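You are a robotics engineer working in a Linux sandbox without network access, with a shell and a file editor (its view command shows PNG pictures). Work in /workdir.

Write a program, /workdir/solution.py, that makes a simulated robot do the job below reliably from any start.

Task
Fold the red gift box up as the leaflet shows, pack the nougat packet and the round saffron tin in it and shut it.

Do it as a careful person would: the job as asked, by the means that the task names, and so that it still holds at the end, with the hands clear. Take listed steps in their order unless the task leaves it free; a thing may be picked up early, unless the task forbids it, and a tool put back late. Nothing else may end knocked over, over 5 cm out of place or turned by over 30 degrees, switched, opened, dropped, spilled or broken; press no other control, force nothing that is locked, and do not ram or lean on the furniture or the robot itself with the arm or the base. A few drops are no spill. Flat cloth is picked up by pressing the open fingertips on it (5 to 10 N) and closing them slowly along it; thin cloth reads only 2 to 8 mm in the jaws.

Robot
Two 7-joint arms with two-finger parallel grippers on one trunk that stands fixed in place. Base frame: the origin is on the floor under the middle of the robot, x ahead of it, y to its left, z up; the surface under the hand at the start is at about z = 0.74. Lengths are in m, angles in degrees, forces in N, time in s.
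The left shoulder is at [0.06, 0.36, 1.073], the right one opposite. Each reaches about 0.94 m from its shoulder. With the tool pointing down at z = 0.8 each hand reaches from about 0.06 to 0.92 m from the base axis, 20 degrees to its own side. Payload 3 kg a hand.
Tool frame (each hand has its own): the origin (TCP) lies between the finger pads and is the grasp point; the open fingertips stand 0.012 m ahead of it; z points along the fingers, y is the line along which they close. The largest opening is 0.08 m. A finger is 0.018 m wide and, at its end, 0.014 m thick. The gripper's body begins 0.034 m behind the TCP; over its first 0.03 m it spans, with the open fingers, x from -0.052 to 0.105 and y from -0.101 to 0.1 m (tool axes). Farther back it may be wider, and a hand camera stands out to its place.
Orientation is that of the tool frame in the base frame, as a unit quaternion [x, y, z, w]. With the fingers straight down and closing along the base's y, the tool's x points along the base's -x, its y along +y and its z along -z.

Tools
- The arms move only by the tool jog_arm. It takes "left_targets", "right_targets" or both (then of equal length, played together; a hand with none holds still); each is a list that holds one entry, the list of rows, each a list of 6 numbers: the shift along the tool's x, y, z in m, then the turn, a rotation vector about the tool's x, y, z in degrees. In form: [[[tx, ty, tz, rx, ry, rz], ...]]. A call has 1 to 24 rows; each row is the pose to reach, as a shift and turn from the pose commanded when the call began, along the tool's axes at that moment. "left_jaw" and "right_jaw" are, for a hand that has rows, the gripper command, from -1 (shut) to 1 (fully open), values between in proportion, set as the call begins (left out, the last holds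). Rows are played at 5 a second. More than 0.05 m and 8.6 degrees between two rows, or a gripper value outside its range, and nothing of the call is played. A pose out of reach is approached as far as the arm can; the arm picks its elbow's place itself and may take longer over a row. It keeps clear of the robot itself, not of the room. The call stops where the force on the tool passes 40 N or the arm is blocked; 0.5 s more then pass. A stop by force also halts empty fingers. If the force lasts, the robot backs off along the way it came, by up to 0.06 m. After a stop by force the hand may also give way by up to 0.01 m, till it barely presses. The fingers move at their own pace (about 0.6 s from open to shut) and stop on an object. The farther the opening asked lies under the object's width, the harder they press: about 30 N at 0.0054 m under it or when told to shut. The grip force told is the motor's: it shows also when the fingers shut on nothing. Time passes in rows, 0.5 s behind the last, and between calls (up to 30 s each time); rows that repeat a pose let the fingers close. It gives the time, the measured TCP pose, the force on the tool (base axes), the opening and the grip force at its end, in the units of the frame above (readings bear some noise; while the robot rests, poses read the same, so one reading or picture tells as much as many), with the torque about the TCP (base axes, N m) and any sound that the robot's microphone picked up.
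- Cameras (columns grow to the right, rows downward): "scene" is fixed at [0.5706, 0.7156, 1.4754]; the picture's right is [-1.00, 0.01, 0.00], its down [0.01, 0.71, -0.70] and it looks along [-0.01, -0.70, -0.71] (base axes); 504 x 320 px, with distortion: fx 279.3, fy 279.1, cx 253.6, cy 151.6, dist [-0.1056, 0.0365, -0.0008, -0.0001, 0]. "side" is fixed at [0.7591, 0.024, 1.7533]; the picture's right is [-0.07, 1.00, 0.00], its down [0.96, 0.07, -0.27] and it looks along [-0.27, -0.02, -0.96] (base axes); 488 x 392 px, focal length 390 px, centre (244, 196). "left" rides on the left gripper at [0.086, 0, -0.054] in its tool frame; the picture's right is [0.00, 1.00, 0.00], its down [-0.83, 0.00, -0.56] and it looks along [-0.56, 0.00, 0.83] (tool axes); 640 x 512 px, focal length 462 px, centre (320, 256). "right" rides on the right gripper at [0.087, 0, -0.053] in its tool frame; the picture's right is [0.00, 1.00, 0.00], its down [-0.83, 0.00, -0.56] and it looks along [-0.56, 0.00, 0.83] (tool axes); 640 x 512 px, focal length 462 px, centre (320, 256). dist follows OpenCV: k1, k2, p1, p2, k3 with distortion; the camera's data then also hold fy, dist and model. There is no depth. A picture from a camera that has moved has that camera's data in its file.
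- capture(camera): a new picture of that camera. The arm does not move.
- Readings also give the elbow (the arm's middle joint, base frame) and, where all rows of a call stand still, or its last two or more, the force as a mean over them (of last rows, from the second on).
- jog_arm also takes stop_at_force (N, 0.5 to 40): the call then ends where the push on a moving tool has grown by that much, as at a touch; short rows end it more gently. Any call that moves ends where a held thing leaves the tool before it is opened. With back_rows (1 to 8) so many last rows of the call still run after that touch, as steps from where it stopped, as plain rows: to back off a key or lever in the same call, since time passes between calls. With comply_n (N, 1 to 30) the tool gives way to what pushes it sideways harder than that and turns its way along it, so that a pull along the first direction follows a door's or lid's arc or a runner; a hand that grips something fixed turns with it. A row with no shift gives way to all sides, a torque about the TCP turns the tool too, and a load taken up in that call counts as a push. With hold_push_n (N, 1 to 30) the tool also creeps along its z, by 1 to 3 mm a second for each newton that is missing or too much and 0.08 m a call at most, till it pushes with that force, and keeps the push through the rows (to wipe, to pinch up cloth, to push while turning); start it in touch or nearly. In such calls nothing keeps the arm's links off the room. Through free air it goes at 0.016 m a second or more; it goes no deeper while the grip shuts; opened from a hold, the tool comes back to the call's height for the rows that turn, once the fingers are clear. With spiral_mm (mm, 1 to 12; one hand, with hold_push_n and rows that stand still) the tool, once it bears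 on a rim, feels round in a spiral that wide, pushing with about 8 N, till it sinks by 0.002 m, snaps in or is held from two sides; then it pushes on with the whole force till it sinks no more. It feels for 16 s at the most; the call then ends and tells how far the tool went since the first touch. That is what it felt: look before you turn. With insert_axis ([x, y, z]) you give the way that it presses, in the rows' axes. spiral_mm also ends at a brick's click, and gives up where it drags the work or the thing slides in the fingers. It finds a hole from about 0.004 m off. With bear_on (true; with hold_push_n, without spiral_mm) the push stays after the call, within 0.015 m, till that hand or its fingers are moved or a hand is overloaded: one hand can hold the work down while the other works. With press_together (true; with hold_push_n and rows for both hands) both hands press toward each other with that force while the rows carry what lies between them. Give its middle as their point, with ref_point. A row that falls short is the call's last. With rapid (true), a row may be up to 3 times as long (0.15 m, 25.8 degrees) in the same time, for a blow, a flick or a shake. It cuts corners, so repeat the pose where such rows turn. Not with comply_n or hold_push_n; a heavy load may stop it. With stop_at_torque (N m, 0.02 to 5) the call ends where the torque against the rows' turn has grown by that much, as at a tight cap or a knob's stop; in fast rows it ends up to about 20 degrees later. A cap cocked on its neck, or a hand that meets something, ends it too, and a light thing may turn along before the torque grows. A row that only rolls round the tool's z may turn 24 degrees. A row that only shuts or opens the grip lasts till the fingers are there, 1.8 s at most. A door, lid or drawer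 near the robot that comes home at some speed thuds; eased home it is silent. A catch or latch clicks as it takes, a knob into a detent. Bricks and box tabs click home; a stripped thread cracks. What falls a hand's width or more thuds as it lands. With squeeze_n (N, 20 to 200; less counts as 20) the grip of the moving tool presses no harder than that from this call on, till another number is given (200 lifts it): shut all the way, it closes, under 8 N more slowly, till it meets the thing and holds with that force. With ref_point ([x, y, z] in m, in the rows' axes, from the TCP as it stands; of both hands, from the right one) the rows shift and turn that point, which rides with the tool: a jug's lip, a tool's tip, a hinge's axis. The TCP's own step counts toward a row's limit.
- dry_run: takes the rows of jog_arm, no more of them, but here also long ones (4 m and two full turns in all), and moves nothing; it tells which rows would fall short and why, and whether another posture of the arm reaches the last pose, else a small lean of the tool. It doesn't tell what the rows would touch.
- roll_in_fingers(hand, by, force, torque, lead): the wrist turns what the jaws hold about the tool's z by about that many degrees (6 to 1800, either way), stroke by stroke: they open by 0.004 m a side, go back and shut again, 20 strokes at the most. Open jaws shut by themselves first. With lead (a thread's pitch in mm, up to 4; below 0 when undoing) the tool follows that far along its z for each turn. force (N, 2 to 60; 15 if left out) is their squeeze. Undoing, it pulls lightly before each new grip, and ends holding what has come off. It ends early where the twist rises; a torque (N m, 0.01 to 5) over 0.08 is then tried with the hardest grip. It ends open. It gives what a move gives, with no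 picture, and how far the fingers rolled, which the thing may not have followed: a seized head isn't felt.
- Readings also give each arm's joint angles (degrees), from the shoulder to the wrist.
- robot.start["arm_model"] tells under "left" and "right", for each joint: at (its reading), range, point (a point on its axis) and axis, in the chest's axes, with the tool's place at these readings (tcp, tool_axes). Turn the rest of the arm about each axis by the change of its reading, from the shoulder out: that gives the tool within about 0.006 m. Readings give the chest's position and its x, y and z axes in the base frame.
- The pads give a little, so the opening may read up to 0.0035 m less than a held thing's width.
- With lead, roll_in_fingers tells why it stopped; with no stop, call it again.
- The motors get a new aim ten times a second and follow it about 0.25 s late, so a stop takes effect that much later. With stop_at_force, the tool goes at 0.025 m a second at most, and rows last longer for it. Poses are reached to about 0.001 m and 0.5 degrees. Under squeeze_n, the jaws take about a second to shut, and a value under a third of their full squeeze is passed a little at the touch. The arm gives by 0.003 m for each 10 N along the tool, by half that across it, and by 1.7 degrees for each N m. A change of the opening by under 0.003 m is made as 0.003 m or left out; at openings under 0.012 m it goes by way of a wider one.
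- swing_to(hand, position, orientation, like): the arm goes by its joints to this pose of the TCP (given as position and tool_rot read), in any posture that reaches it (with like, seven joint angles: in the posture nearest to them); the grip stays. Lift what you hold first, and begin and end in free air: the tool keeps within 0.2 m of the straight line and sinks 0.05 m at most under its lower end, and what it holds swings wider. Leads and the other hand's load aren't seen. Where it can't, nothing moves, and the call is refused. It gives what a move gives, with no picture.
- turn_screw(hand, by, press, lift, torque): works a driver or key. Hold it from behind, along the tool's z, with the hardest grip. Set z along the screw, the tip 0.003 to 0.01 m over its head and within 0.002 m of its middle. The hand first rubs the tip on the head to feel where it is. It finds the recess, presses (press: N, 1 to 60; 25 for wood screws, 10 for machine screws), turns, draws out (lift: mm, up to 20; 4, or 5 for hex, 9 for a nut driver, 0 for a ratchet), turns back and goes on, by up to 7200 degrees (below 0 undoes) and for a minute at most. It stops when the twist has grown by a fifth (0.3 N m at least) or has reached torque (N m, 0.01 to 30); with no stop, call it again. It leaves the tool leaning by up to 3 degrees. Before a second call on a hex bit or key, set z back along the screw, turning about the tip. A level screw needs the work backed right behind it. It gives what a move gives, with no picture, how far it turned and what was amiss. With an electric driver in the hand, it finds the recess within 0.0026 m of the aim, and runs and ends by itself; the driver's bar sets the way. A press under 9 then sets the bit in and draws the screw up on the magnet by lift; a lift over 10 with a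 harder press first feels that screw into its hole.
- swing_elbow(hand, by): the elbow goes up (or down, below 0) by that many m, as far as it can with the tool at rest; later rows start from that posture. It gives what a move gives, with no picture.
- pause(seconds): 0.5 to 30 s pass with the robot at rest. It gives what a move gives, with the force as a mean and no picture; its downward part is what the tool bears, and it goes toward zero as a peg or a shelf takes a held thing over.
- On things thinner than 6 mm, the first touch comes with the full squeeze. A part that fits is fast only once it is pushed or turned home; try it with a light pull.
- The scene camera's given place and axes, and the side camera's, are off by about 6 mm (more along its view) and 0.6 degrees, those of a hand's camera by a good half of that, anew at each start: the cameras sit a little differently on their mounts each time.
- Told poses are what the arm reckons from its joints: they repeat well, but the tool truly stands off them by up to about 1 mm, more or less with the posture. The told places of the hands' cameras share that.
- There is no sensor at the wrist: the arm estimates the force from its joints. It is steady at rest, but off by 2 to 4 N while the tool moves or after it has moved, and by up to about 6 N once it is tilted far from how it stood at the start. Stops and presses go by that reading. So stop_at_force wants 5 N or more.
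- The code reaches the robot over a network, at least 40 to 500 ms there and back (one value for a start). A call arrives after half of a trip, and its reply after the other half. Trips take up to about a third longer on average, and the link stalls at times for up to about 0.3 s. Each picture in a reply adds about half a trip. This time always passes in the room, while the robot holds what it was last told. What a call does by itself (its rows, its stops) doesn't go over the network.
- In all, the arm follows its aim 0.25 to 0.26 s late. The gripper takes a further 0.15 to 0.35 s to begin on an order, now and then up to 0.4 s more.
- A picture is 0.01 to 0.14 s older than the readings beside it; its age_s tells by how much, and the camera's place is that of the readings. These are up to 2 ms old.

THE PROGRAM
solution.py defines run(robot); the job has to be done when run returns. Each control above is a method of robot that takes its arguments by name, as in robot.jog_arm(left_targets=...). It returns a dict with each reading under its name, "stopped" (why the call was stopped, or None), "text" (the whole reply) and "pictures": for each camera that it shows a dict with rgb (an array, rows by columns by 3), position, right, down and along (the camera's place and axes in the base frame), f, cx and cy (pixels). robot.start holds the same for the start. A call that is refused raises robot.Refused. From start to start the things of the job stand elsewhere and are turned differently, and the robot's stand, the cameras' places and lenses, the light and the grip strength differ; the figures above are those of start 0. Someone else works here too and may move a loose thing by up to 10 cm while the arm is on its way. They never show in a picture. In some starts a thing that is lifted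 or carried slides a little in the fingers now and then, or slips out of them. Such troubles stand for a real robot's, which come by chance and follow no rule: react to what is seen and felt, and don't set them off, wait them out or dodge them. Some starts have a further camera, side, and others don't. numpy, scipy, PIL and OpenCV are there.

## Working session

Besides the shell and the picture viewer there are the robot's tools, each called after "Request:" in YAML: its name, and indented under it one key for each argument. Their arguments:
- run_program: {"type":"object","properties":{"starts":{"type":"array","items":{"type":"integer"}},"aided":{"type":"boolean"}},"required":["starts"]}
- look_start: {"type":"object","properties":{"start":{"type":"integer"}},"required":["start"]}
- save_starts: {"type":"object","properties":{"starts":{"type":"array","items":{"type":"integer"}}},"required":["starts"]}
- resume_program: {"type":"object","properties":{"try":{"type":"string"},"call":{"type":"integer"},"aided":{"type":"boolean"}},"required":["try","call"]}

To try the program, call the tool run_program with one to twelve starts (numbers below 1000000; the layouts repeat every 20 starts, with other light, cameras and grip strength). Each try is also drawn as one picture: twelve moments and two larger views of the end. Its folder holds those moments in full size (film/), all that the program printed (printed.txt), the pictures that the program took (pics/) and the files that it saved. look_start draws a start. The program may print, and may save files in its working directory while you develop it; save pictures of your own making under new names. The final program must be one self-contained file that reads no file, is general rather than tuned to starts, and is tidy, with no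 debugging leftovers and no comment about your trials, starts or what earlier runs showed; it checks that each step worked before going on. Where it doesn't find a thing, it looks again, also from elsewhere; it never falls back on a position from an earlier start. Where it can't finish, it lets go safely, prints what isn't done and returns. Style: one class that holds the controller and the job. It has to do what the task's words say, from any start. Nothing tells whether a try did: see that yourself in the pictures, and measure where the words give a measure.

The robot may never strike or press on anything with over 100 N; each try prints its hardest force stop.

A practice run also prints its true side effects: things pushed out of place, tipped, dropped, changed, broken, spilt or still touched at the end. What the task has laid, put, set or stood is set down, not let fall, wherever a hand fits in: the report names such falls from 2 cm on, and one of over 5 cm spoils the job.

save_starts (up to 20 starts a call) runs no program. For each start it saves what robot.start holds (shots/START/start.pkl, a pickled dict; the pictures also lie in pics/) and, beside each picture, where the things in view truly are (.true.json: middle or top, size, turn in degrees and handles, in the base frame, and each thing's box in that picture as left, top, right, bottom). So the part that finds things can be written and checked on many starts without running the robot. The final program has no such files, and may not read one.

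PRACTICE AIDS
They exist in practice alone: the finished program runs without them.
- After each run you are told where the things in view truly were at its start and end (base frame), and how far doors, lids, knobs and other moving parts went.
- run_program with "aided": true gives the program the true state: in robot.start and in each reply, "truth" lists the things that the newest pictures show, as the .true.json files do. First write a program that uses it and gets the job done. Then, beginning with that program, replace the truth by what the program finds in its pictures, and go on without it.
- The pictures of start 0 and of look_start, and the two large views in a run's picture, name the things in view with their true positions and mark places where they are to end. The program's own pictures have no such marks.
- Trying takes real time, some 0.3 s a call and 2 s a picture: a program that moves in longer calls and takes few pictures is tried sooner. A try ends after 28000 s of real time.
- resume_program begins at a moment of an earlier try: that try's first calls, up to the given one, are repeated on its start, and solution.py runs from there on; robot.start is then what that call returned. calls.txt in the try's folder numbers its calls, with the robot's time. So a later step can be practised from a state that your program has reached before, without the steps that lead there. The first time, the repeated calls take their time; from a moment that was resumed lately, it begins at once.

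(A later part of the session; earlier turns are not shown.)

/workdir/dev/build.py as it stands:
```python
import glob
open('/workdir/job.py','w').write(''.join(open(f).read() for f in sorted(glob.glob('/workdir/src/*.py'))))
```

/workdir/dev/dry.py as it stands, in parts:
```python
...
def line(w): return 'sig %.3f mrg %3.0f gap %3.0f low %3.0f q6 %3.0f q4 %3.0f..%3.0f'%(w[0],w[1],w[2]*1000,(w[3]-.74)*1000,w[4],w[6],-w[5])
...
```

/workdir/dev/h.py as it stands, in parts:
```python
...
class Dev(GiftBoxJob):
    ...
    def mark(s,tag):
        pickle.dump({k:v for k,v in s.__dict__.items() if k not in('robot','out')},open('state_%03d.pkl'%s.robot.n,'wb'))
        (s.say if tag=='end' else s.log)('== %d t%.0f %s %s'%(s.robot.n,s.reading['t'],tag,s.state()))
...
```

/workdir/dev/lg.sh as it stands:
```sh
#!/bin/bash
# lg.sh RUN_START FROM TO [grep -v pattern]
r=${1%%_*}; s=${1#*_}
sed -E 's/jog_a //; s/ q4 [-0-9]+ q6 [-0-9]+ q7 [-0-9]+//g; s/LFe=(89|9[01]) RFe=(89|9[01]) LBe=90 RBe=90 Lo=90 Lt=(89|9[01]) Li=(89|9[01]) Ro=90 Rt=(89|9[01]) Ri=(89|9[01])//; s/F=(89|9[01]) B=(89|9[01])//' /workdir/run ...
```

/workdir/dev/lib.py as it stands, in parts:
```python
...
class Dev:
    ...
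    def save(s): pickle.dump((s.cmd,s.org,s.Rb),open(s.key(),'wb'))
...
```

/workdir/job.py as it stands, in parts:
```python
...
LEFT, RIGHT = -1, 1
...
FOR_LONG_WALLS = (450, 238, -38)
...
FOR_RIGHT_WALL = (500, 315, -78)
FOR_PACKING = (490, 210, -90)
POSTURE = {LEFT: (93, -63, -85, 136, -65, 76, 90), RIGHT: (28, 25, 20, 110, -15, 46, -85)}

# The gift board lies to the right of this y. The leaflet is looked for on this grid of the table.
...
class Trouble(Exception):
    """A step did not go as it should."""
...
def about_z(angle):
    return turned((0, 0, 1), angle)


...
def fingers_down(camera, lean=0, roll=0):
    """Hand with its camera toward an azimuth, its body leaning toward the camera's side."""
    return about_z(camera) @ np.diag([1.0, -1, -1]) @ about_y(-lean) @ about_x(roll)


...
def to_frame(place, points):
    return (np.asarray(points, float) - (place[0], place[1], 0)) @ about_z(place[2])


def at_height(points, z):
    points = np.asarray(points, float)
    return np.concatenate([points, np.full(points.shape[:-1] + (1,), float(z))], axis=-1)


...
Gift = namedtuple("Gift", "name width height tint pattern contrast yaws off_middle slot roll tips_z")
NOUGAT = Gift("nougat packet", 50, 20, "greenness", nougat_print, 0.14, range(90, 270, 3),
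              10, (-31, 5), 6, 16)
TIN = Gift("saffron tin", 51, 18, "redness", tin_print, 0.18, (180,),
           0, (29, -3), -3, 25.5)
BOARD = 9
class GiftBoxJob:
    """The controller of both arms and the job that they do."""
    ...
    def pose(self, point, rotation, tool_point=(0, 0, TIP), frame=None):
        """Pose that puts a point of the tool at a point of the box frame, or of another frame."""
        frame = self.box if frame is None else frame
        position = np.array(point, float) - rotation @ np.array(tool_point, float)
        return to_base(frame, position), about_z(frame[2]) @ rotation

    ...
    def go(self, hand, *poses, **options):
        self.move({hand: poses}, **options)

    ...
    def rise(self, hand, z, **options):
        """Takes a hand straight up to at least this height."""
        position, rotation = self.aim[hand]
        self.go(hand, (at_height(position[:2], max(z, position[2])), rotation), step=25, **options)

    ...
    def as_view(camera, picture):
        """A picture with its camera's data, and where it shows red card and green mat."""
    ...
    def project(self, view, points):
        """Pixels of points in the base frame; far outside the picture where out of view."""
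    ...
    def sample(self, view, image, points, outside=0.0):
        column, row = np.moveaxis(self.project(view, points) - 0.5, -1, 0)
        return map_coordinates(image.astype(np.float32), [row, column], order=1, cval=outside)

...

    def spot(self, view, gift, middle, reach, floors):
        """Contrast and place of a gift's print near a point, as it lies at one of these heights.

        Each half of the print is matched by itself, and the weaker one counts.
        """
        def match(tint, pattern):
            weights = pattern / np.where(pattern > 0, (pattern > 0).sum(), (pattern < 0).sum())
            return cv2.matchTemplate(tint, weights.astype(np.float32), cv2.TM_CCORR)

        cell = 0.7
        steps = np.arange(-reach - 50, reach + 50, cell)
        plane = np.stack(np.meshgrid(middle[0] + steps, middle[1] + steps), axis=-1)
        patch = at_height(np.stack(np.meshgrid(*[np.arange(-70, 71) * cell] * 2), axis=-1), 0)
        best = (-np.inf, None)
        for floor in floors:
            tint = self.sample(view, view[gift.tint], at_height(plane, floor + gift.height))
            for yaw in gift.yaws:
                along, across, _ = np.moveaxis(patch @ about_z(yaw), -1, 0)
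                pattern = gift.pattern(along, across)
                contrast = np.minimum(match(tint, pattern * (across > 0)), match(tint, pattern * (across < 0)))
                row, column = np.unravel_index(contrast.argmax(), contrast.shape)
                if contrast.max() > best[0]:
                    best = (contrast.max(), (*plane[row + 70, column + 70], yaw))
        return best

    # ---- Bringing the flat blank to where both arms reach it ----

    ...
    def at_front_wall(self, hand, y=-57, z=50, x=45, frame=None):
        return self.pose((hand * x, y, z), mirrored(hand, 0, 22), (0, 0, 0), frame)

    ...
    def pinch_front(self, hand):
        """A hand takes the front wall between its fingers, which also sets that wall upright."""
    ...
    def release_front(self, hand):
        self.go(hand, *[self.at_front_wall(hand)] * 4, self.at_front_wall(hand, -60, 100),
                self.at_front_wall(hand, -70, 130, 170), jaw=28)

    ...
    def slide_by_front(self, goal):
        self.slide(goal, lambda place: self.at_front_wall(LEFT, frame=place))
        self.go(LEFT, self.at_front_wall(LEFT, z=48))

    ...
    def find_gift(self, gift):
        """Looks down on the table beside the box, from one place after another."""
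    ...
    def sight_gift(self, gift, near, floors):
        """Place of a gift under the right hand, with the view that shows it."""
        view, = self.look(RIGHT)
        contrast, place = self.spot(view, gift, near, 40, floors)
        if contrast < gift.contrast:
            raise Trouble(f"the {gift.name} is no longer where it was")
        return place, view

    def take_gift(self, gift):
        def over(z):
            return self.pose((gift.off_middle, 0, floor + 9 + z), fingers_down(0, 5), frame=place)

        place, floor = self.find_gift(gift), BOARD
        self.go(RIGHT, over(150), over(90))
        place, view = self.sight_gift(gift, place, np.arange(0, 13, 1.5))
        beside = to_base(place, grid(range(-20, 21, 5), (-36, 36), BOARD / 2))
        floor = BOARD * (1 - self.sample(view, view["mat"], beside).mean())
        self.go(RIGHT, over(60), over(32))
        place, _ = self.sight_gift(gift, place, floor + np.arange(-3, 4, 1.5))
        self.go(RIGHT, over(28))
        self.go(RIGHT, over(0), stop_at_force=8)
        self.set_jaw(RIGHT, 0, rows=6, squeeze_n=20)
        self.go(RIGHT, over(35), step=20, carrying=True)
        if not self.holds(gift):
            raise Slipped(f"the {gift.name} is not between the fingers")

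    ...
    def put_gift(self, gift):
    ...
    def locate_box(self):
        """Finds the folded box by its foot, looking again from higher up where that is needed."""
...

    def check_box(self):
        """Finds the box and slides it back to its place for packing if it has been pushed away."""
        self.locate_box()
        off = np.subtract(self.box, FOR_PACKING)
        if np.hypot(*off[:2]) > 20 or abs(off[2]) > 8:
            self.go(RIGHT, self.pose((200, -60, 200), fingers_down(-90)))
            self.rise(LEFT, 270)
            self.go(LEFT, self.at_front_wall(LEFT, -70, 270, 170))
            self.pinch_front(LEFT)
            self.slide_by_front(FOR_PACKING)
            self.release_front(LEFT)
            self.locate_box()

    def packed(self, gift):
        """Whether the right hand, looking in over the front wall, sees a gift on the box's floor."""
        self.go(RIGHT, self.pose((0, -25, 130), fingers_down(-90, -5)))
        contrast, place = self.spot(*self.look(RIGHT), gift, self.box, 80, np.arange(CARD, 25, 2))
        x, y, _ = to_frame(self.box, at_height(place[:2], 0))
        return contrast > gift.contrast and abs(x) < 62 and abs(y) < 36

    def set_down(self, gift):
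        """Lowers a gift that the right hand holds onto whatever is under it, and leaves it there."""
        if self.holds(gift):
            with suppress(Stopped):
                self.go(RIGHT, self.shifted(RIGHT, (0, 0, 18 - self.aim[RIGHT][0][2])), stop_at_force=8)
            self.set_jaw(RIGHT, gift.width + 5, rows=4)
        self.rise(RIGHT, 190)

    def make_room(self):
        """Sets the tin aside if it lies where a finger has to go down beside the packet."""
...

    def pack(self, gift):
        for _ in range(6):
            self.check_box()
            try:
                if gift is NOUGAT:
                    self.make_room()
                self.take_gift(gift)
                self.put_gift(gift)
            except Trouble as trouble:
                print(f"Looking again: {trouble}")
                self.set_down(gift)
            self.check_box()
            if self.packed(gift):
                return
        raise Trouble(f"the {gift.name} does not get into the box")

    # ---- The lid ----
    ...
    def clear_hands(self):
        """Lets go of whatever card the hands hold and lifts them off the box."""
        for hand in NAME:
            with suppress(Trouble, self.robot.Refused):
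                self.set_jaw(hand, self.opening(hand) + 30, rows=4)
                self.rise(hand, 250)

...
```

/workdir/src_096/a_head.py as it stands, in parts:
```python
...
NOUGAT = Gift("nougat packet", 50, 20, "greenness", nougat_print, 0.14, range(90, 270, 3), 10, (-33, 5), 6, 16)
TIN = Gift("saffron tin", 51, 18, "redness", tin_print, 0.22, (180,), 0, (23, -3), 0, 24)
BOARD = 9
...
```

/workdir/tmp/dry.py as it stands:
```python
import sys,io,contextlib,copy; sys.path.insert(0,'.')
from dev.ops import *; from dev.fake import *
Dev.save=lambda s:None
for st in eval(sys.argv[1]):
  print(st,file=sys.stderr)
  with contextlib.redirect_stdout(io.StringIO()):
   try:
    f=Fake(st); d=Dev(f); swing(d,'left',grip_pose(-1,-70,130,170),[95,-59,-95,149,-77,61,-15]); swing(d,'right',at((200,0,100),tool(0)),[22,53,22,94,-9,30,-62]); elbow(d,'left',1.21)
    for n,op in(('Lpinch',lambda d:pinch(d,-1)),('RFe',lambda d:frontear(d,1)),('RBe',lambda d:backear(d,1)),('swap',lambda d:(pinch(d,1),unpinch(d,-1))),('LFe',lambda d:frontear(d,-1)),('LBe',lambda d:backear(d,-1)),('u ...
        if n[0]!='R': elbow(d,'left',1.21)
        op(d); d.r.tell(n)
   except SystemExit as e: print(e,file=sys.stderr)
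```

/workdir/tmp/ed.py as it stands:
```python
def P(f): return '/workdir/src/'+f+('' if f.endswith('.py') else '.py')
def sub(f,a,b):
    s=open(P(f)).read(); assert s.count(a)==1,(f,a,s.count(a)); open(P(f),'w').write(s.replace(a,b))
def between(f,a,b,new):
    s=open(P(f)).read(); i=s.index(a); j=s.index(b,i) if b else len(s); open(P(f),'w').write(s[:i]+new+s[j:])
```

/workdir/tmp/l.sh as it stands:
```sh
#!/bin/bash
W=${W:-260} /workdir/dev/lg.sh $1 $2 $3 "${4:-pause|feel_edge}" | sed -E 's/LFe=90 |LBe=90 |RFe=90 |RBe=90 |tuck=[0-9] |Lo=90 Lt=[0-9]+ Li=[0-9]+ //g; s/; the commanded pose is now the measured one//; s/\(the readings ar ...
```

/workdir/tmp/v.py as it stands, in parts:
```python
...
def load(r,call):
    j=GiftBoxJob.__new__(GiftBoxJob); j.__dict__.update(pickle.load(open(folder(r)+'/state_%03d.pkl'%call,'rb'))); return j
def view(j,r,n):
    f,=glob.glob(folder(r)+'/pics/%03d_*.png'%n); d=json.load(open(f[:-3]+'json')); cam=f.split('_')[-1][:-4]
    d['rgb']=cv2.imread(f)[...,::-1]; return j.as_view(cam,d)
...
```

```bash
cd /workdir; cat > tmp/e1.py <<'E'
from ed import *
between('c_see','''    def spot(self''',None,'''    def spot(self, view, gift, middle, reach, floors):
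        """Contrast and place of a gift's print near a point, as it lies at one of these heights.

        The contrast is that of the print's weaker half, so that a lone edge does not pass for it.
        """
        def match(tint, pattern):
            weights = pattern / np.where(pattern > 0, (pattern > 0).sum(), (pattern < 0).sum())
            return cv2.matchTemplate(tint, weights.astype(np.float32), cv2.TM_CCORR)

        cell = 0.7
        steps = np.arange(-reach - 50, reach + 50, cell)
        plane = np.stack(np.meshgrid(middle[0] + steps, middle[1] + steps), axis=-1)
        patch = at_height(np.stack(np.meshgrid(*[np.arange(-70, 71) * cell] * 2), axis=-1), 0)
        found = []
        for floor in floors:
            tint = self.sample(view, view[gift.tint], at_height(plane, floor + gift.height))
            for yaw in gift.yaws:
                along, across, _ = np.moveaxis(patch @ about_z(yaw), -1, 0)
                pattern = gift.pattern(along, across)
                one, other = (match(tint, pattern * half) for half in (across > 0, across < 0))
                row, column = peak = np.unravel_index((one + other).argmax(), one.shape)
                found.append((one[peak] + other[peak], min(one[peak], other[peak]),
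                              (*plane[row + 70, column + 70], yaw)))
        return max(found)[1:]

''')
sub('a_head','''FOR_PACKING = (490, 210, -90)
''','''FOR_PACKING = (490, 210, -90)
OFF_THE_GIFTS = (435, 298, -90)
''')
between('h_pack','''    def check_box(self)''','''    def packed(self''','''    def move_box(self, goal):
        self.go(RIGHT, self.pose((200, -60, 200), fingers_down(-90)))
        self.rise(LEFT, 270)
        self.go(LEFT, self.at_front_wall(LEFT, -70, 270, 170))
        self.pinch_front(LEFT)
        self.slide_by_front(goal)
        self.release_front(LEFT)
        self.locate_box()

    def check_box(self):
        """Finds the box and slides it back to its place for packing if it is not there."""
        self.locate_box()
        off = np.subtract(self.box, FOR_PACKING)
        if np.hypot(*off[:2]) > 20 or abs(off[2]) > 8:
            self.move_box(FOR_PACKING)

    def beside_box(self, place):
        """Whether the gripper's body would come down on the box if the hand took a gift there."""
        x, y, _ = np.abs(to_frame(self.box, at_height(place[:2], 0)))
        return np.hypot(max(x - 87, 0), max(y - 57, 0)) < 108

''')
sub('h_pack','''        place, floor = self.find_gift(gift), BOARD
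''','''        place, floor = self.find_gift(gift), BOARD
        if self.beside_box(place):
            self.move_box(OFF_THE_GIFTS)
            place = self.find_gift(gift)
        if self.beside_box(place):
            raise Trouble(f"the {gift.name} lies where the box is in the hand's way")
''')
sub('h_pack','for _ in range(6):','for _ in range(8):')
E
cd tmp; python e1.py; cd ..; python dev/build.py; cat > tmp/aside.py <<'E'
import sys; sys.path.insert(0,'/workdir')
from dev.dry import *
import job
for g in ((435,298,-90),(420,300,-90),(420,300,-100),(410,295,-80)):
    class D(Dry):
        def holds(s,g): return True
    import dev.dry as dd; dd.Dry=D
    r=dry(FOR_LONG_WALLS,ALL[:10]+['locate_box',('move_box',g),('put_gift',NOUGAT),('packed',TIN),('put_gift',TIN),'check_box'])
    print(g)
    for k,v in list(r.items())[10:]: print('  ',k.ljust(17),v and line(v[1]))
E
python tmp/aside.py
```

```text
(435, 298, -90)
   locate_box        sig 0.117 mrg  51 gap 173 low 263 q6  44 q4 118..123
   move_box(4        sig 0.069 mrg  10 gap 141 low 155 q6  32 q4 108..164
   put_giftGi        sig 0.085 mrg  33 gap  69 low 185 q6  38 q4  75..126
   packedGi          sig 0.075 mrg  37 gap  36 low 259 q6  61 q4  69.. 69
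   check_box         sig 0.070 mrg   9 gap  88 low 156 q6  31 q4  84..165
(420, 300, -90)
   locate_box        sig 0.117 mrg  51 gap 173 low 263 q6  44 q4 118..123
   move_box(4        sig 0.069 mrg   7 gap 141 low 155 q6  32 q4 109..167
   put_giftGi        sig 0.088 mrg  32 gap  69 low 185 q6  37 q4  77..127
   packedGi          sig 0.078 mrg  38 gap  36 low 259 q6  60 q4  72.. 72
   check_box         sig 0.070 mrg   6 gap  88 low 156 q6  30 q4  85..168
(420, 300, -100)
   locate_box        sig 0.117 mrg  51 gap 173 low 263 q6  44 q4 118..123
   move_box(4        sig 0.069 mrg  11 gap 141 low 155 q6  32 q4 107..163
   put_giftGi        sig 0.088 mrg  18 gap  69 low 185 q6  37 q4  77..130
   packedGi          sig 0.078 mrg  28 gap  36 low 259 q6  60 q4  70.. 71
   check_box         sig 0.071 mrg  10 gap  88 low 156 q6  31 q4  85..164
(410, 295, -80)
   locate_box        sig 0.117 mrg  51 gap 173 low 263 q6  44 q4 118..123
   move_box(4        sig 0.060 mrg   1 gap 141 low 155 q6  25 q4 112..173
   put_giftGi        sig 0.091 mrg  38 gap  69 low 185 q6  37 q4  81..125
   packedGi          sig 0.083 mrg  40 gap  36 low 259 q6  59 q4  75.. 76
   check_box         sig 0.050 mrg   0 gap  88 low 155 q6  20 q4  89..174
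```

```bash
cd /workdir; cat > tmp/e1.py <<'E'
from ed import *
between('h_pack','''    def pack(self, gift)''',None,'''    def pack(self, gift):
        for _ in range(9):
            try:
                self.check_box()
                if self.packed(gift):
                    return
                if gift is NOUGAT:
                    self.make_room()
                self.take_gift(gift)
                self.put_gift(gift)
            except Trouble as trouble:
                print(f"Looking again: {trouble}")
                self.set_down(gift)
        raise Trouble(f"the {gift.name} does not get into the box")

''')
E
cd tmp; python e1.py; cd ..; python dev/build.py; awk 'length>110' job.py; cat > solution.py <<'E'
import sys; sys.path.insert(0,"/workdir")
from dev.h import *
def run(robot):
    d=Dev(robot,resume=(115,216,400),at=498); d.steps(('pack',NOUGAT),('pack',TIN),'fold_wings','shut_box'); d.clear_hands(); d.mark('end')
E
```

```text
(no output)
```

Request:
resume_program:
  try: "115_start216"
  call: 498
  aided: true

```text
start 216: the program ran to its end; ended at 1267 s after 280 calls; force stops 0; side effects: none; picture: runs/116_start216/film.png
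truly, at the start (base frame, m): red gift box middle [0.565, 0.16, 0.741], turned -143.0 degrees; nougat packet middle [0.543, -0.199, 0.759], turned 14.0 degrees; red gift box inside top [0.567, 0.157, 0.742], turned -143.0 degrees; round saffron tin middle [0.572, -0.292, 0.758], turned 26.0 degrees; red gift box left outer wall middle [0.658, 0.23, 0.741], turned to -0.0 degrees (shut 90.0, open 0.0); gift board middle [0.557, -0.242, 0.744], turned 18.0 degrees; red gift box left front ear middle [0.6, 0.293, 0.741], turned to -0.0 degrees (shut 90.0, open 0.0); red gift box front wall middle [0.513, 0.229, 0.741], turned to 0.0 degrees (shut 90.0, open 0.0); red gift box left wall top middle [0.685, 0.25, 0.741], turned to 0.0 degrees (shut 90.0, open 0.0); red gift box left back ear middle [0.703, 0.157, 0.741], turned to 0.0 degrees (shut 90.0, open 0.0); red gift box left inner wall middle [0.711, 0.27, 0.741], turned to 0.0 degrees (shut 90.0, open 0.0); red gift box back wall middle [0.617, 0.09, 0.741], turned to -0.0 degrees (shut 90.0, open 0.0); red gift box right front ear middle [0.427, 0.163, 0.741], turned to -0.0 degrees (shut 90.0, open 0.0); red gift box right outer wall middle [0.471, 0.089, 0.741], turned to -0.0 degrees (shut 90.0, open 0.0); red gift box right back ear middle [0.53, 0.026, 0.741], turned to 0.0 degrees (shut 90.0, open 0.0); red gift box left lid wing middle [0.75, 0.082, 0.741], turned to 0.0 degrees (shut 90.0, open 0.0)
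truly, at the end (base frame, m): red gift box middle [0.484, 0.212, 0.741], turned -91.0 degrees; nougat packet middle [0.491, 0.243, 0.752], turned -1.0 degrees; red gift box inside top [0.488, 0.212, 0.742], turned -91.0 degrees; round saffron tin middle [0.481, 0.183, 0.751], turned 26.0 degrees; red gift box left wall top middle [0.485, 0.295, 0.803], turned to 96.0 degrees (shut 90.0, open 0.0); red gift box right wall top middle [0.483, 0.128, 0.803], turned to 88.8 degrees (shut 90.0, open 0.0); red gift box left lid wing middle [0.485, 0.289, 0.778], turned to 91.7 degrees (shut 90.0, open 0.0); red gift box left outer wall middle [0.485, 0.298, 0.772], turned to 89.6 degrees (shut 90.0, open 0.0); red gift box left front ear middle [0.453, 0.296, 0.771], turned to 89.5 degrees (shut 90.0, open 0.0); red gift box left inner wall middle [0.485, 0.293, 0.772], turned to 83.4 degrees (shut 90.0, open 0.0); red gift box lid middle [0.484, 0.212, 0.801], turned to 91.1 degrees (shut 90.0, open 0.0); red gift box right front ear middle [0.452, 0.128, 0.771], turned to 89.5 degrees (shut 90.0, open 0.0); red gift box right lid wing middle [0.483, 0.136, 0.778], turned to 93.4 degrees (shut 90.0, open 0.0); red gift box left back ear middle [0.516, 0.295, 0.77], turned to 89.5 degrees (shut 90.0, open 0.0); red gift box right outer wall middle [0.483, 0.126, 0.772], turned to 89.6 degrees (shut 90.0, open 0.0); red gift box right inner wall middle [0.483, 0.131, 0.773], turned to 90.6 degrees (shut 90.0, open 0.0)
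truly, parts that move: red gift box left outer wall turns from 90 (shut) to 0 (open) degrees: -0 at the start, -0.6 to 90.5 on the way, 89.6 at the end; red gift box left front ear turns from 90 (shut) to 0 (open) degrees: -0 at the start, -17.8 to 161.3 on the way, 89.5 at the end; red gift box front wall turns from 90 (shut) to 0 (open) degrees: 0 at the start, 0 to 145.7 on the way, 89.4 at the end; red gift box left wall top turns from 90 (shut) to 0 (open) degrees: 0 at the start, -0.4 to 96.8 on the way, 96 at the end; red gift box left back ear turns from 90 (shut) to 0 (open) degrees: 0 at the start, -21.2 to 155.7 on the way, 89.5 at the end; red gift box left inner wall turns from 90 (shut) to 0 (open) degrees: 0 at the start, 0 to 140.6 on the way, 83.4 at the end; red gift box back wall turns from 90 (shut) to 0 (open) degrees: -0 at the start, -0 to 149.5 on the way, 91 at the end; red gift box right front ear turns from 90 (shut) to 0 (open) degrees: -0 at the start, -17.8 to 162.5 on the way, 89.5 at the end
Looking again: the saffron tin is no longer where it was
Looking again: the saffron tin is no longer where it was
Looking again: the saffron tin is no longer where it was
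Looking again: the saffron tin is no longer where it was
== 778 t1267 end [+1 -1 -0] F=89 B=91 lid=91 tuck=88 LFe=90 RFe=90 LBe=90 RBe=90 Lo=90 Lt=96 Li=83 Ro=90 Rt=89 Ri=91 Lw=92 Rw=93 nou[-30   6  12] rou[30 -3 11]
```

```bash
cd /workdir; W=200 tmp/l.sh 116_216 498 700 "pause|locate_box|rise:" | cut -c1-150 | sed -E 's/F=8[89] |B=9[01] //g' | head -120
```

```text
#502 packed:1085 r p[0 -24 141] F[-3 -3 2] w0 [+3 -1 +0] Ro=90 Rt=89 Ri=90
#504 packed:1086 right spot 0.00 [447.4 135.3 96. ] [29.6 -41.3]
#505 find_gift:994 r p[404 -18 330] F[-4 -1 -1] w68 [+3 -1 +0] Ro=90 Rt=89 Ri=90 nou[120 -13 10] rou[531 91 18]
#507 find_gift:995 right spot -0.00 [474.1 37.1 180. ] [2.9 56.9]
#508 find_gift:994 r p[384 111 330] F[-3 -3 2] w68
#510 find_gift:995 right spot -0.00 [480.2 38.2 180. ] [-3.2 55.8]
#511 find_gift:994 r p[574 32 331] F[-3 -1 -1] w68
#513 find_gift:995 right spot 0.00 [521.3 -312.8 108. ] [-44.3 406.8]
#514 find_gift:994 r p[414 -119 331] F[-1 -2 0] w68
#516 find_gift:995 right spot -0.00 [469.3 36.2 180. ] [7.7 57.8]
#517 find_gift:994 r p[233 12 330] F[0 -1 1] w68
#519 find_gift:995 right spot 0.22 [476.1 93. 180. ] [0.9 1. ]
#520 find_gift:994 r p[405 -19 330] F[-4 -1 1] w68
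#522 find_gift:995 right spot 0.25 [582.6 -318.5 180. ] [-2.6 1.5]
#523 find_gift:994 r p[404 -18 330] F[-3 -1 1] w68
#525 find_gift:995 right spot -0.00 [474.1 37.1 180. ] [2.9 56.9]
#526 find_gift:994 r p[383 111 330] F[-1 -1 1] w68
#528 find_gift:995 right spot -0.00 [479.5 38.9 180. ] [-2.5 55.1]
#529 find_gift:994 r p[573 33 330] F[-1 -2 2] w68
#531 find_gift:995 right spot -0.00 [519.9 -309.3 108. ] [-42.9 403.3]
#532 find_gift:994 r p[414 -117 331] F[-2 -3 0] w68
#534 find_gift:995 right spot -0.00 [470. 36.9 180. ] [7. 57.1]
#535 find_gift:994 r p[234 11 331] F[-2 -1 0] w68
#537 find_gift:995 right spot 0.22 [476.8 93. 180. ] [0.2 1. ]
#538 move_box:1063 r p[200 -61 212] F[-1 -1 2] w68
#540 move_box:1065 l p[-170 -70 270] F[3 2 3] w28
#541 pinch_front:683 l p[-45 -64 50] F[2 1 4] w40
#542 pinch_front:685 l p[-45 -57 50] F[2 1 3] w16
#543 pinch_front:686 l p[-45 -57 50] F[2 1 3] w8
#544 pinch_front:687 l p[-45 -57 50] F[2 1 3] w2
#545 pinch_front:688 l p[-45 -57 50] F[1 0 9] w2
#546 slide:701 l p[-129 -112 50] F[3 1 2] w2 r p[117 -115 213] F[-2 -1 1] w68 [-81 -56 +0] nou[120 -13 10] rou[531 91 18]
#547 slide_by_front:708 l p[-45 -57 50] F[2 0 8] w2 [+3 -1 +0] nou[204 42 10] rou[615 145 18]
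#548 release_front:693 l p[-170 -71 130] F[1 2 2] w28 [+4 -0 +0] nou[204 42 10] rou[615 145 18]
#552 find_gift:994 r p[484 35 330] F[-2 -1 2] w68 [+2 -0 -0] nou[202 42 10] rou[613 144 18]
#554 find_gift:995 right spot -0.00 [474.1 37.1 180. ] [2.9 56.9]
#555 find_gift:994 r p[465 165 329] F[-1 -2 1] w68
#557 find_gift:995 right spot -0.00 [480.2 38.2 180. ] [-3.2 55.8]
#558 find_gift:994 r p[656 85 331] F[-4 -2 2] w68
#560 find_gift:995 right spot 0.00 [520.6 -311.4 108. ] [-43.6 405.4]
#561 find_gift:994 r p[495 -65 330] F[-2 -3 2] w68
#563 find_gift:995 right spot -0.00 [469.3 36.2 180. ] [7.7 57.8]
#564 find_gift:994 r p[317 65 330] F[-4 -1 2] w68
#566 find_gift:995 right spot 0.24 [476.8 93.7 180. ] [0.2 0.3]
#567 take_gift:1022 r p[202 30 120] F[-1 -2 4] w68
#569 sight_gift:1006 right spot 0.29 [477.1 94.7 180. ] [-0.1 -0.7]
#570 take_gift:1026 r p[202 31 53] F[-2 -2 2] w68
#572 sight_gift:1006 right spot 0.24 [477.4 94.3 180. ] [-0.4 -0.3]
#573 take_gift:1028 r p[202 31 49] F[-2 -3 1] w68
#574 take_gift:1029 r p[202 31 21] F[-2 -2 2] w68
#575 take_gift:1030 r p[202 31 21] F[-1 -2 3] w48
#576 take_gift:1031 r p[202 30 56] F[-1 -2 -2] w48 [+2 -0 -0] nou[202 42 45] rou[613 144 18]
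#577 put_gift:1044 r p[-30 -6 50] F[-1 -1 1] w48 [+2 -0 -0] nou[-31 5 39]tilt6 rou[613 144 18]
#578 put_gift:1047 r p[-30 -6 28] F[-2 -2 1] w48 [+2 -0 -0] nou[-31 5 17]tilt6 rou[613 144 18]
#579 put_gift:1048 r p[-30 -6 28] F[-1 -2 1] w53 [+1 -1 -0] nou[-31 5 12] rou[613 144 18]
#580 put_gift:1049 r p[-29 -6 86] F[-2 0 1] w53
#584 move_box:1063 r p[199 -60 213] F[-1 0 1] w53 [+1 -1 +0] nou[-31 5 12] rou[613 146 18]
#586 move_box:1065 l p[-170 -70 270] F[2 2 4] w28
#587 pinch_front:683 l p[-44 -64 51] F[1 0 3] w40
#588 pinch_front:685 l p[-44 -57 51] F[2 0 3] w16
#589 pinch_front:686 l p[-44 -57 51] F[2 0 3] w8
#590 pinch_front:687 l p[-44 -57 51] F[1 -1 8] w2 [+1 -1 +0] nou[-32 5 12] rou[613 146 18]
#591 pinch_front:688 l p[-44 -57 51] F[2 -1 12] w2
#592 slide:701 l p[42 -3 51] F[1 0 2] w2 r p[285 -4 212] F[-2 -1 0] w53 [+87 +54 +0] nou[55 59 12] rou[613 146 18]
#593 slide_by_front:708 l p[-44 -57 51] F[2 0 10] w2 [+1 -1 +0] nou[-31 5 12] rou[527 90 18]
#594 release_front:693 l p[-170 -70 131] F[1 1 4] w28
#598 packed:1085 r p[0 -24 142] F[-2 -3 2] w53 [+2 -1 +0] nou[-30 5 12] rou[528 90 18]
#600 packed:1086 right spot 0.24 [494. 242.2 180. ] [1. -1.2]
#604 packed:1085 r p[0 -24 142] F[-1 -3 0] w53 [+1 -0 -0] nou[-31 6 12] rou[527 90 18]
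#606 packed:1086 right spot 0.12 [567.4 133.4 180. ] [12.6 -450.4]
#607 find_gift:994 r p[399 -19 331] F[-2 -2 2] w68
#609 find_gift:995 right spot 0.25 [582.6 -318.5 180. ] [-2.6 1.5]
#610 take_gift:1022 r p[529 92 120] F[-2 -2 0] w68
#612 sight_gift:1006 right spot 0.47 [580.8 -316.8 180. ] [-0.8 -0.2]
#613 take_gift:1026 r p[528 90 58] F[-1 -2 3] w68
#615 sight_gift:1006 right spot 0.18 [581.8 -317.2 180. ] [-1.8 0.2]
#620 packed:1085 r p[0 -24 142] F[-1 -1 0] w68 [+1 -1 -0] nou[-31 5 12] rou[527 90 18]
#622 packed:1086 right spot 0.12 [456.9 209.1 180. ] [123.1 -526.1]
#623 find_gift:994 r p[400 -19 331] F[-3 -2 1] w68
#625 find_gift:995 right spot 0.23 [582.6 -319.2 180. ] [-2.6 2.2]
#626 take_gift:1022 r p[530 92 121] F[-3 0 2] w68
#628 sight_gift:1006 right spot 0.45 [579.4 -316.8 180. ] [0.6 -0.2]
#629 take_gift:1026 r p[528 88 58] F[-2 -3 2] w68
#631 sight_gift:1006 right spot 0.12 [582.5 -317.2 180. ] [-2.5 0.2]
#636 packed:1085 r p[0 -24 142] F[-2 -2 1] w68
#638 packed:1086 right spot 0.12 [457.5 209.1 180. ] [122.5 -526.1]
#639 find_gift:994 r p[400 -19 331] F[-1 -1 1] w68
#641 find_gift:995 right spot 0.20 [582.6 -319.2 180. ] [-2.6 2.2]
#642 take_gift:1022 r p[529 92 120] F[-3 -3 1] w68
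#644 sight_gift:1006 right spot 0.48 [579.4 -316.8 180. ] [0.6 -0.2]
#645 take_gift:1026 r p[528 89 58] F[-3 -2 3] w68
#647 sight_gift:1006 right spot 0.11 [582.5 -317.2 180. ] [-2.5 0.2]
#652 packed:1085 r p[1 -24 142] F[-1 -1 1] w68
#654 packed:1086 right spot 0.13 [456.9 209. 180. ] [123.1 -526. ]
#655 find_gift:994 r p[401 -19 331] F[-3 0 1] w68
#657 find_gift:995 right spot 0.26 [582.6 -318.5 180. ] [-2.6 1.5]
#658 take_gift:1022 r p[529 92 121] F[-2 -2 3] w68
#660 sight_gift:1006 right spot 0.48 [580.8 -316.8 180. ] [-0.8 -0.2]
#661 take_gift:1026 r p[527 90 59] F[-2 -2 0] w68
#663 sight_gift:1006 right spot 0.13 [582.5 -317.2 180. ] [-2.5 0.2]
#668 packed:1085 r p[0 -24 142] F[-2 -2 2] w68 [+1 -0 -0] nou[-31 6 12] rou[527 90 18]
#670 packed:1086 right spot 0.12 [458.1 208.9 180. ] [121.9 -525.9]
#671 find_gift:994 r p[399 -18 330] F[-3 -3 2] w68
#673 find_gift:995 right spot 0.23 [582.6 -318.5 180. ] [-2.6 1.5]
#674 take_gift:1022 r p[528 92 121] F[-1 -1 2] w68
#676 sight_gift:1006 right spot 0.50 [579.4 -316.8 180. ] [0.6 -0.2]
#677 take_gift:1026 r p[527 89 58] F[-2 -2 3] w68
#679 sight_gift:1006 right spot 0.18 [581.8 -317.2 180. ] [-1.8 0.2]
#680 take_gift:1028 r p[528 91 54] F[-2 -2 2] w68
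#681 take_gift:1029 r p[528 91 27] F[-2 -3 3] w68
#682 take_gift:1030 r p[528 91 27] F[-2 -3 3] w50 [+1 -0 -0] nou[-31 6 12] rou[528 90 18]
#683 take_gift:1031 r p[528 91 61] F[-2 -1 1] w50 [+1 -0 -0] nou[-31 6 12] rou[528 90 52]
#684 put_gift:1044 r p[29 -4 92] F[-2 -1 1] w50 [+1 -0 -0] nou[-31 6 12] rou[29 -4 84]tilt3
#685 put_gift:1044 r p[29 -4 61] F[-3 -2 2] w50 [+1 -0 -0] nou[-31 6 12] rou[29 -4 52]tilt3
#686 put_gift:1047 r p[29 -4 38] F[-3 -2 2] w50 [+1 -0 -0] nou[-31 6 12] rou[29 -4 29]tilt3
#687 put_gift:1048 r p[29 -4 38] F[-3 -1 2] w55 [+2 -0 -0] nou[-31 5 12] rou[29 -4 11]
#688 put_gift:1049 r p[29 -3 87] F[-2 -1 1] w55
#692 packed:1085 r p[0 -24 142] F[-2 -2 1] w55 [+2 -1 -0] nou[-31 4 12] rou[29 -5 11]
#694 packed:1086 right spot 0.47 [484.1 181.9 180. ] [0.9 -0.9]
#698 pinch_front:683 r p[45 -64 50] F[-3 0 3] w40 [+2 -1 -0] nou[-31 5 12] rou[29 -5 11]
```

```bash
cd /workdir; grep -h "end \[" runs/115_start*/printed.txt runs/108_start*/printed.txt | grep -o "Lo=.*Rw=[0-9]*"; grep -n -B1 "Lt=9[3-9]" runs/116_start216/log.txt | head -4 | cut -c1-200
```

```text
Lo=90 Lt=89 Li=90 Ro=90 Rt=89 Ri=91 Lw=90 Rw=92
Lo=90 Lt=91 Li=88 Ro=90 Rt=89 Ri=90 Lw=90 Rw=91
Lo=90 Lt=96 Li=83 Ro=90 Rt=89 Ri=91 Lw=93 Rw=94
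Lo=90 Lt=91 Li=89 Ro=90 Rt=89 Ri=91 Lw=93 Rw=92
Lo=90 Lt=89 Li=90 Ro=90 Rt=89 Ri=90 Lw=92 Rw=93
Lo=90 Lt=89 Li=90 Ro=90 Rt=88 Ri=91 Lw=90 Rw=94
Lo=90 Lt=92 Li=87 Ro=90 Rt=90 Ri=89 Lw=91 Rw=92
Lo=90 Lt=89 Li=90 Ro=90 Rt=89 Ri=90 Lw=93 Rw=93
Lo=90 Lt=94 Li=86 Ro=90 Rt=92 Ri=87 Lw=94 Rw=92
Lo=90 Lt=92 Li=88 Ro=90 Rt=92 Ri=88 Lw=93 Rw=92
Lo=90 Lt=93 Li=86 Ro=90 Rt=94 Ri=85 Lw=94 Rw=94
Lo=90 Lt=96 Li=83 Ro=90 Rt=91 Ri=88 Lw=95 Rw=95
Lo=90 Lt=96 Li=83 Ro=90 Rt=91 Ri=88 Lw=94 Rw=96
Lo=90 Lt=92 Li=87 Ro=90 Rt=93 Ri=86 Lw=94 Rw=92
Lo=90 Lt=96 Li=83 Ro=90 Rt=89 Ri=91 Lw=94 Rw=93
Lo=90 Lt=96 Li=83 Ro=90 Rt=93 Ri=87 Lw=93 Rw=92
Lo=90 Lt=89 Li=90 Ro=90 Rt=89 Ri=91 Lw=92 Rw=96
Lo=90 Lt=92 Li=87 Ro=90 Rt=90 Ri=90 Lw=96 Rw=95
Lo=90 Lt=93 Li=86 Ro=90 Rt=94 Ri=86 Lw=96 Rw=94
Lo=90 Lt=89 Li=90 Ro=90 Rt=90 Ri=89 Lw=94 Rw=95
Lo=90 Lt=96 Li=83 Ro=90 Rt=92 Ri=88 Lw=95 Rw=92
Lo=90 Lt=89 Li=90 Ro=90 Rt=89 Ri=90 Lw=93 Rw=95
330-#724 jog_a fold_wing:1142 | r p[ 70  55 120] F[-1 -2  2] w48 q4 113 q6 2 q7 -97
331:      [-0 -3 -0 tilt1] F=90 B=90 lid=-4 tuck=3 LFe=90 RFe=90 LBe=90 RBe=90 Lo=90 Lt=97 Li=84 Ro=90 Rt=89 Ri=90 Lw=92 Rw=130 nou[-32   5  13]tilt1 rou[28 -6 12]tilt1 
332-#725 jog_a fold_wing:1145 | r p[ 69  41 120] F[0 0 4] w32 q4 115 q6 0 q7 -97
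333:      [-0 -3 -0] F=90 B=90 tuck=3 LFe=90 RFe=90 LBe=90 RBe=90 Lo=90 Lt=97 Li=84 Ro=90 Rt=89 Ri=90 Lw=92 Rw=128 nou[-32   5  12] rou[28 -6 11] 
```

```bash
cd /workdir; cat > tmp/e1.py <<'E'
from ed import *
sub('h_pack','''        place, _ = self.sight_gift(gift, place, floor + np.arange(-3, 4, 1.5))
''','''        doubt = 3 + min(floor, BOARD - floor)
        place, _ = self.sight_gift(gift, place, floor + np.arange(-doubt, doubt + 1, 1.5))
''')
sub('h_pack','''        for _ in range(9):''','''        for attempt in range(9):''')
sub('h_pack','''                if self.packed(gift):''','''                if attempt and self.packed(gift):''')
sub('a_head','nougat_print, 0.14','nougat_print, 0.1')
sub('a_head','tin_print, 0.18','tin_print, 0.22')
E
cd tmp; python e1.py; cd ..; python dev/build.py; awk 'length>110' job.py; cat tmp/s1.txt >/dev/null; (python tmp/spot2.py runs/115_start* runs/116_start* > tmp/s1.txt & python tmp/spot2.py runs/108_start* runs/098_start* runs/10[0-4]_start* > tmp/s2.txt; wait); cat tmp/s1.txt tmp/s2.txt | python -c "
import sys,collections,numpy as np
D=collections.defaultdict(list)
for l in sys.stdin:
    w=l.split()
    if len(w)<5: print(l,end=''); continue
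    D[(w[1],w[2],'true' if float(w[8])<8 else 'false')].append((float(w[4]),float(w[6]),float(w[10])))
for k,v in sorted(D.items()):
    v=np.array(v); print(k,len(v),'new',np.sort(v[:,1])[:4],v[:,1].max(),'shift',v[:,2].mean().round(2),v[:,2].max())
"
```

```text
('find_gift', 'n', 'false') 2 new [ 0. -0.] -0.0 shift 0.85 1.6
('find_gift', 'n', 'true') 53 new [0.16 0.16 0.17 0.17] 0.29 shift 0.29 1.5
('find_gift', 's', 'false') 9 new [0. 0. 0. 0.] 0.02 shift 6.62 12.0
('find_gift', 's', 'true') 63 new [0.03 0.06 0.07 0.07] 0.27 shift 0.21 0.8
('packed', 'n', 'false') 4 new [0.2  0.23 0.25 0.28] 0.28 shift 6.8 9.0
('packed', 'n', 'true') 45 new [0.16 0.17 0.2  0.21] 0.31 shift 0.19 0.8
('packed', 's', 'false') 11 new [0.01 0.01 0.02 0.02] 0.13 shift 6.29 11.0
('packed', 's', 'true') 45 new [0.43 0.44 0.44 0.45] 0.65 shift 0.42 1.6
('sight_gift', 'n', 'false') 3 new [ 0.  0. -0.] -0.0 shift 7.13 12.4
('sight_gift', 'n', 'true') 73 new [0.1  0.18 0.22 0.22] 0.37 shift 0.54 2.1
('sight_gift', 's', 'true') 89 new [0.29 0.31 0.31 0.32] 0.66 shift 0.37 2.0
```

```bash
cd /workdir; cat tmp/s1.txt tmp/s2.txt | awk '$9<8 && (($2=="find_gift" && $7<0.13) || ($2=="sight_gift" && $7<0.2))'
```

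```text
115_start17 find_gift s old 0.08 new 0.07 err 2 shift 0.1
115_start208 find_gift s old 0.10 new 0.10 err 2 shift 0.6
115_start214 find_gift s old 0.15 new 0.12 err 1 shift 0.1
108_start209 find_gift s old 0.13 new 0.12 err 1 shift 0.1
108_start223 find_gift s old 0.11 new 0.09 err 1 shift 0.6
108_start224 find_gift s old 0.11 new 0.10 err 2 shift 0.1
108_start228 find_gift s old 0.10 new 0.09 err 2 shift 0.1
100_start17 find_gift s old 0.08 new 0.07 err 2 shift 0.1
100_start3 find_gift s old 0.08 new 0.06 err 1 shift 0.1
100_start3 find_gift s old 0.11 new 0.03 err 3 shift 0.1
101_start102 sight_gift n old 0.19 new 0.18 err 1 shift 0.1
101_start102 sight_gift n old 0.15 new 0.10 err 1 shift 0.1
101_start112 find_gift s old 0.11 new 0.11 err 2 shift 0.1
101_start112 find_gift s old 0.13 new 0.12 err 3 shift 0.6
101_start119 find_gift s old 0.10 new 0.09 err 2 shift 0.1
```

```bash
cd /workdir; cat > tmp/spot4.py <<'E'
import sys,glob,json,pickle,re; sys.path.insert(0,'/workdir')
import cv2; cv2.setNumThreads(1)
from job import *
from PIL import Image
j=GiftBoxJob.__new__(GiftBoxJob)
for d in sys.argv[1:]:
    st=sorted(glob.glob(d+'/state_*.pkl'))
    if not st: continue
    S=pickle.load(open(st[-1],'rb')); j.mount_error=S['mount_error']; seen=set()
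    for p in sorted(glob.glob(d+'/pics/*_right.json')):
        pic=json.load(open(p)); P=np.array(pic['position'])*1000
        if abs(P[2]-1149)>3 or abs(pic['along'][0]-.2455)>.02 or (round(P[0]/30),round(P[1]/30)) in seen: continue
        seen.add((round(P[0]/30),round(P[1]/30)))
        pic['rgb']=np.array(Image.open(p[:-5]+'.png').convert('RGB')); v=j.as_view('right',pic); mid=(P[0]+44,P[1])
        c,pl=j.spot(v,TIN,mid,250,(4.5,)); u=j.project(v,np.array([*pl[:2],22.5]))
        v['redness']=v['redness'].copy(); cv2.circle(v['redness'],tuple(u.round().astype(int).tolist()),40,0,-1)
        c2,pl2=j.spot(v,TIN,mid,250,(4.5,))
        print(d[5:],np.round(P[:2]),'%.2f %.2f'%(c,c2),np.round(pl2[:2]),flush=True)
E
(python tmp/spot4.py runs/115_start* runs/116_start* runs/105_start* > tmp/s1.txt & python tmp/spot4.py runs/108_start* runs/10[0-4]_start* > tmp/s2.txt; wait); cat tmp/s1.txt tmp/s2.txt | tr -d '[]' | sort -k5 -n -r | head -12; cat tmp/s1.txt tmp/s2.txt | tr -d '[]' | sort -k4 -n | head -24
```

```text
115_start208  457. -360. 0.16 0.06  467. -416.
115_start17  457. -360. 0.18 0.06  447. -412.
108_start228  458. -359. 0.16 0.06  466. -412.
100_start3  457. -360. 0.03 0.06  447. -415.
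100_start17  457. -360. 0.17 0.06  447. -412.
116_start216  458. -359. 0.11 0.02  510. -495.
108_start231  407. -190. 0.17 0.02  323. -406.
108_start228  537. -170. 0.00 0.02 456.  60.
108_start225  407. -190. 0.18 0.02 331.  34.
101_start119  407. -190. 0.11 0.02  624. -387.
101_start115  407. -191. 0.14 0.02  326. -244.
100_start9  407. -190. 0.13 0.02  613. -405.
108_start228  537. -170. 0.00 0.02 456.  60.
116_start216 438. -19. -0.00 -0.00 549. 113.
100_start3  537. -171. 0.02 0.00 775.  54.
100_start3  457. -360. 0.03 0.06  447. -415.
115_start208  536. -171. 0.03 0.00  547. -344.
100_start3  406. -191. 0.06 0.02 325.  32.
115_start17  408. -190. 0.07 0.01 322.  44.
100_start17  407. -190. 0.08 0.01 322.  44.
100_start17  537. -170. 0.08 0.00  529. -406.
115_start17  537. -170. 0.08 0.00  530. -406.
108_start223  407. -191. 0.10 -0.00  419. -323.
108_start228  408. -190. 0.10 0.01  339. -288.
115_start208  407. -190. 0.10 -0.00  480. -436.
101_start112  408. -190. 0.11 0.01 340.  37.
101_start119  407. -190. 0.11 0.02  624. -387.
116_start216  458. -359. 0.11 0.02  510. -495.
108_start209  407. -190. 0.12 0.01 322.  31.
108_start230  407. -190. 0.12 0.00  437. -429.
115_start214  406. -190. 0.12 0.01 325.  32.
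100_start8  407. -189. 0.13 0.01  339. -288.
100_start9  407. -190. 0.13 0.02  613. -405.
100_start10  407. -190. 0.14 0.01  437. -434.
100_start14  407. -190. 0.14 0.02 321.  32.
101_start115  407. -191. 0.14 0.02  326. -244.
```

```bash
cd /workdir; sed -i -e 's/^j=GiftBoxJob.__new__(GiftBoxJob)/&\ndef disc(a,b):\n    r=np.hypot(a,b); return (r<23)*1-(np.abs(r-29)<2)\nTIN=TIN._replace(pattern=disc)/' -e 's/tolist()),40,0,-1)/tolist()),40,-.1,-1)/' tmp/spot4.py; (python tmp/spot4.py runs/115_start* runs/116_start* runs/105_start* > tmp/s1.txt & python tmp/spot4.py runs/108_start* runs/10[0-4]_start* > tmp/s2.txt; wait); cat tmp/s1.txt tmp/s2.txt | tr -d '[]' | sort -k5 -n -r | head -8; echo; cat tmp/s1.txt tmp/s2.txt | tr -d '[]' | sort -k4 -n | head -14;  cat tmp/s1.txt tmp/s2.txt | tr -d '[]' | sort -k4 -n | tail -1
```

```text
100_start3  457. -360. 0.37 0.28  442. -413.
100_start17  457. -360. 0.39 0.28  442. -410.
115_start17  457. -360. 0.40 0.27  442. -410.
115_start208  457. -360. 0.43 0.26  462. -413.
108_start228  458. -359. 0.43 0.26  460. -410.
116_start216 438. -19. 0.27 0.20 581. 139.
108_start229  408. -189. 0.34 0.17  617. -384.
116_start216  458. -359. 0.26 0.15  691. -481.

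108_start228  537. -170. 0.09 0.08  729. -376.
115_start208  536. -171. 0.11 0.10  748. -330.
115_start17  537. -170. 0.21 0.03  484. -176.
100_start3  406. -191. 0.22 0.08  615. -336.
108_start223  407. -191. 0.22 0.08  614. -332.
100_start17  537. -170. 0.23 0.08  713. -329.
100_start17  407. -190. 0.24 0.10  622. -333.
101_start119  407. -190. 0.24 0.09  639. -378.
115_start17  408. -190. 0.24 0.10  622. -334.
100_start3  537. -171. 0.26 0.07 749.  27.
116_start216  458. -359. 0.26 0.15  691. -481.
116_start216 438. -19. 0.27 0.20 581. 139.
100_start9  407. -190. 0.32 0.13  347. -166.
108_start230  407. -190. 0.32 0.09  628. -381.
116_start216  308. -199. 0.58 0.07  476. -183.
```

```bash
cd /workdir; python - <<'E'
import glob,json,numpy as np
from PIL import Image
o=[]
for p in sorted(glob.glob('runs/100_start3/pics/*_right.json')):
    pic=json.load(open(p)); P=np.array(pic['position'])*1000
    if abs(P[2]-1149)<3 and abs(pic['along'][0]-.2455)<.02: o.append((p[:-5]+'.png',P.round()))
print(o[:6])
im=Image.new('RGB',(1280,512))
a=[x for x in o if abs(x[1][1]+190)<5][0]; b=[x for x in o if abs(x[1][1]+360)<5][0]
im.paste(Image.open(a[0]),(0,0)); im.paste(Image.open(b[0]),(640,0)); im.save('tmp/v.png')
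E
```

```text
[('runs/100_start3/pics/401_right.png', array([ 406., -191., 1149.])), ('runs/100_start3/pics/404_right.png', array([ 406., -191., 1149.])), ('runs/100_start3/pics/407_right.png', array([ 537., -171., 1149.])), ('runs/100_start3/pics/410_right.png', array([ 457., -360., 1150.])), ('runs/100_start3/pics/413_right.png', array([ 407., -189., 1149.])), ('runs/100_start3/pics/437_right.png', array([ 406., -190., 1150.]))]
```

View /workdir/tmp/v.png

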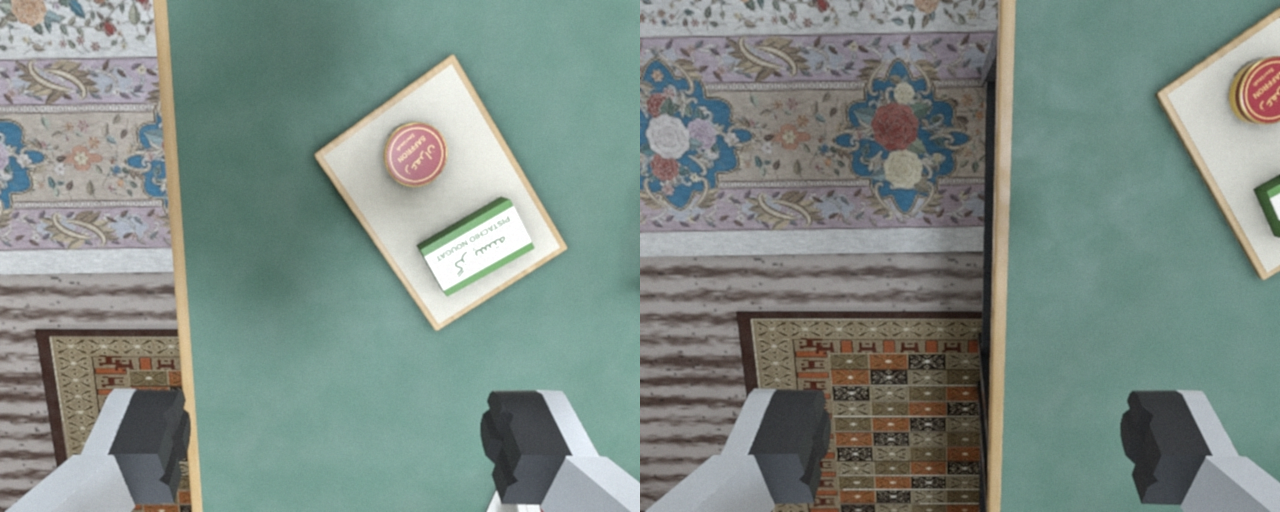

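```bash
cd /workdir; python dev/dry.py 2>&1 | cut -c1-80 | head -20; python -m pyflakes job.py 2>/dev/null; cp job.py solution.py; rm -rf src_117; cp -r src src_117
```

```text
pin_blank         sig 0.115 mrg  -1 gap  79 low 136 q6  41 q4 121..136 9:121 13:
fold_front_wall   sig 0.073 mrg  42 gap  39 low 151 q6   9 q4 106..126 14:214 13
raise_back_wall   sig 0.074 mrg   1 gap  65 low 146 q6  15 q4  74..156 14:7 9:10
crease_back_wall  sig 0.129 mrg   8 gap  42 low 161 q6  67 q4 109..154 9:44 13:7
turn_for_ears     sig 0.078 mrg  17 gap  76 low 135 q6  20 q4  73..157 14:4 8:47
fold_ears-1       sig 0.095 mrg   4 gap  76 low 117 q6  20 q4 101..156 9:5 15:34
fold_ears1        sig 0.048 mrg  11 gap  76 low 101 q6   6 q4  49..130 14:-9 8:3
straighten_walls  sig 0.042 mrg  16 gap  94 low 199 q6  20 q4  87..158 9:58 13:6
fold_left_wall    sig 0.080 mrg  28 gap -10 low 128 q6  31 q4  89..140 14:39 8:9
fold_right_wall   sig 0.072 mrg  17 gap -10 low 153 q6  32 q4  65..157 14:113 9:
locate_box        sig 0.117 mrg  51 gap 173 low 263 q6  44 q4 118..123 14:288 3:
packedGi          sig 0.094 mrg  47 gap  48 low 263 q6  51 q4  85..114 14:302 9:
fold_wings        sig 0.060 mrg  15 gap  65 low 137 q6   1 q4  92..153 9:42 14:6
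shut_box          sig 0.067 mrg  23 gap  87 low 148 q6  27 q4  66..151 13:168 14
```

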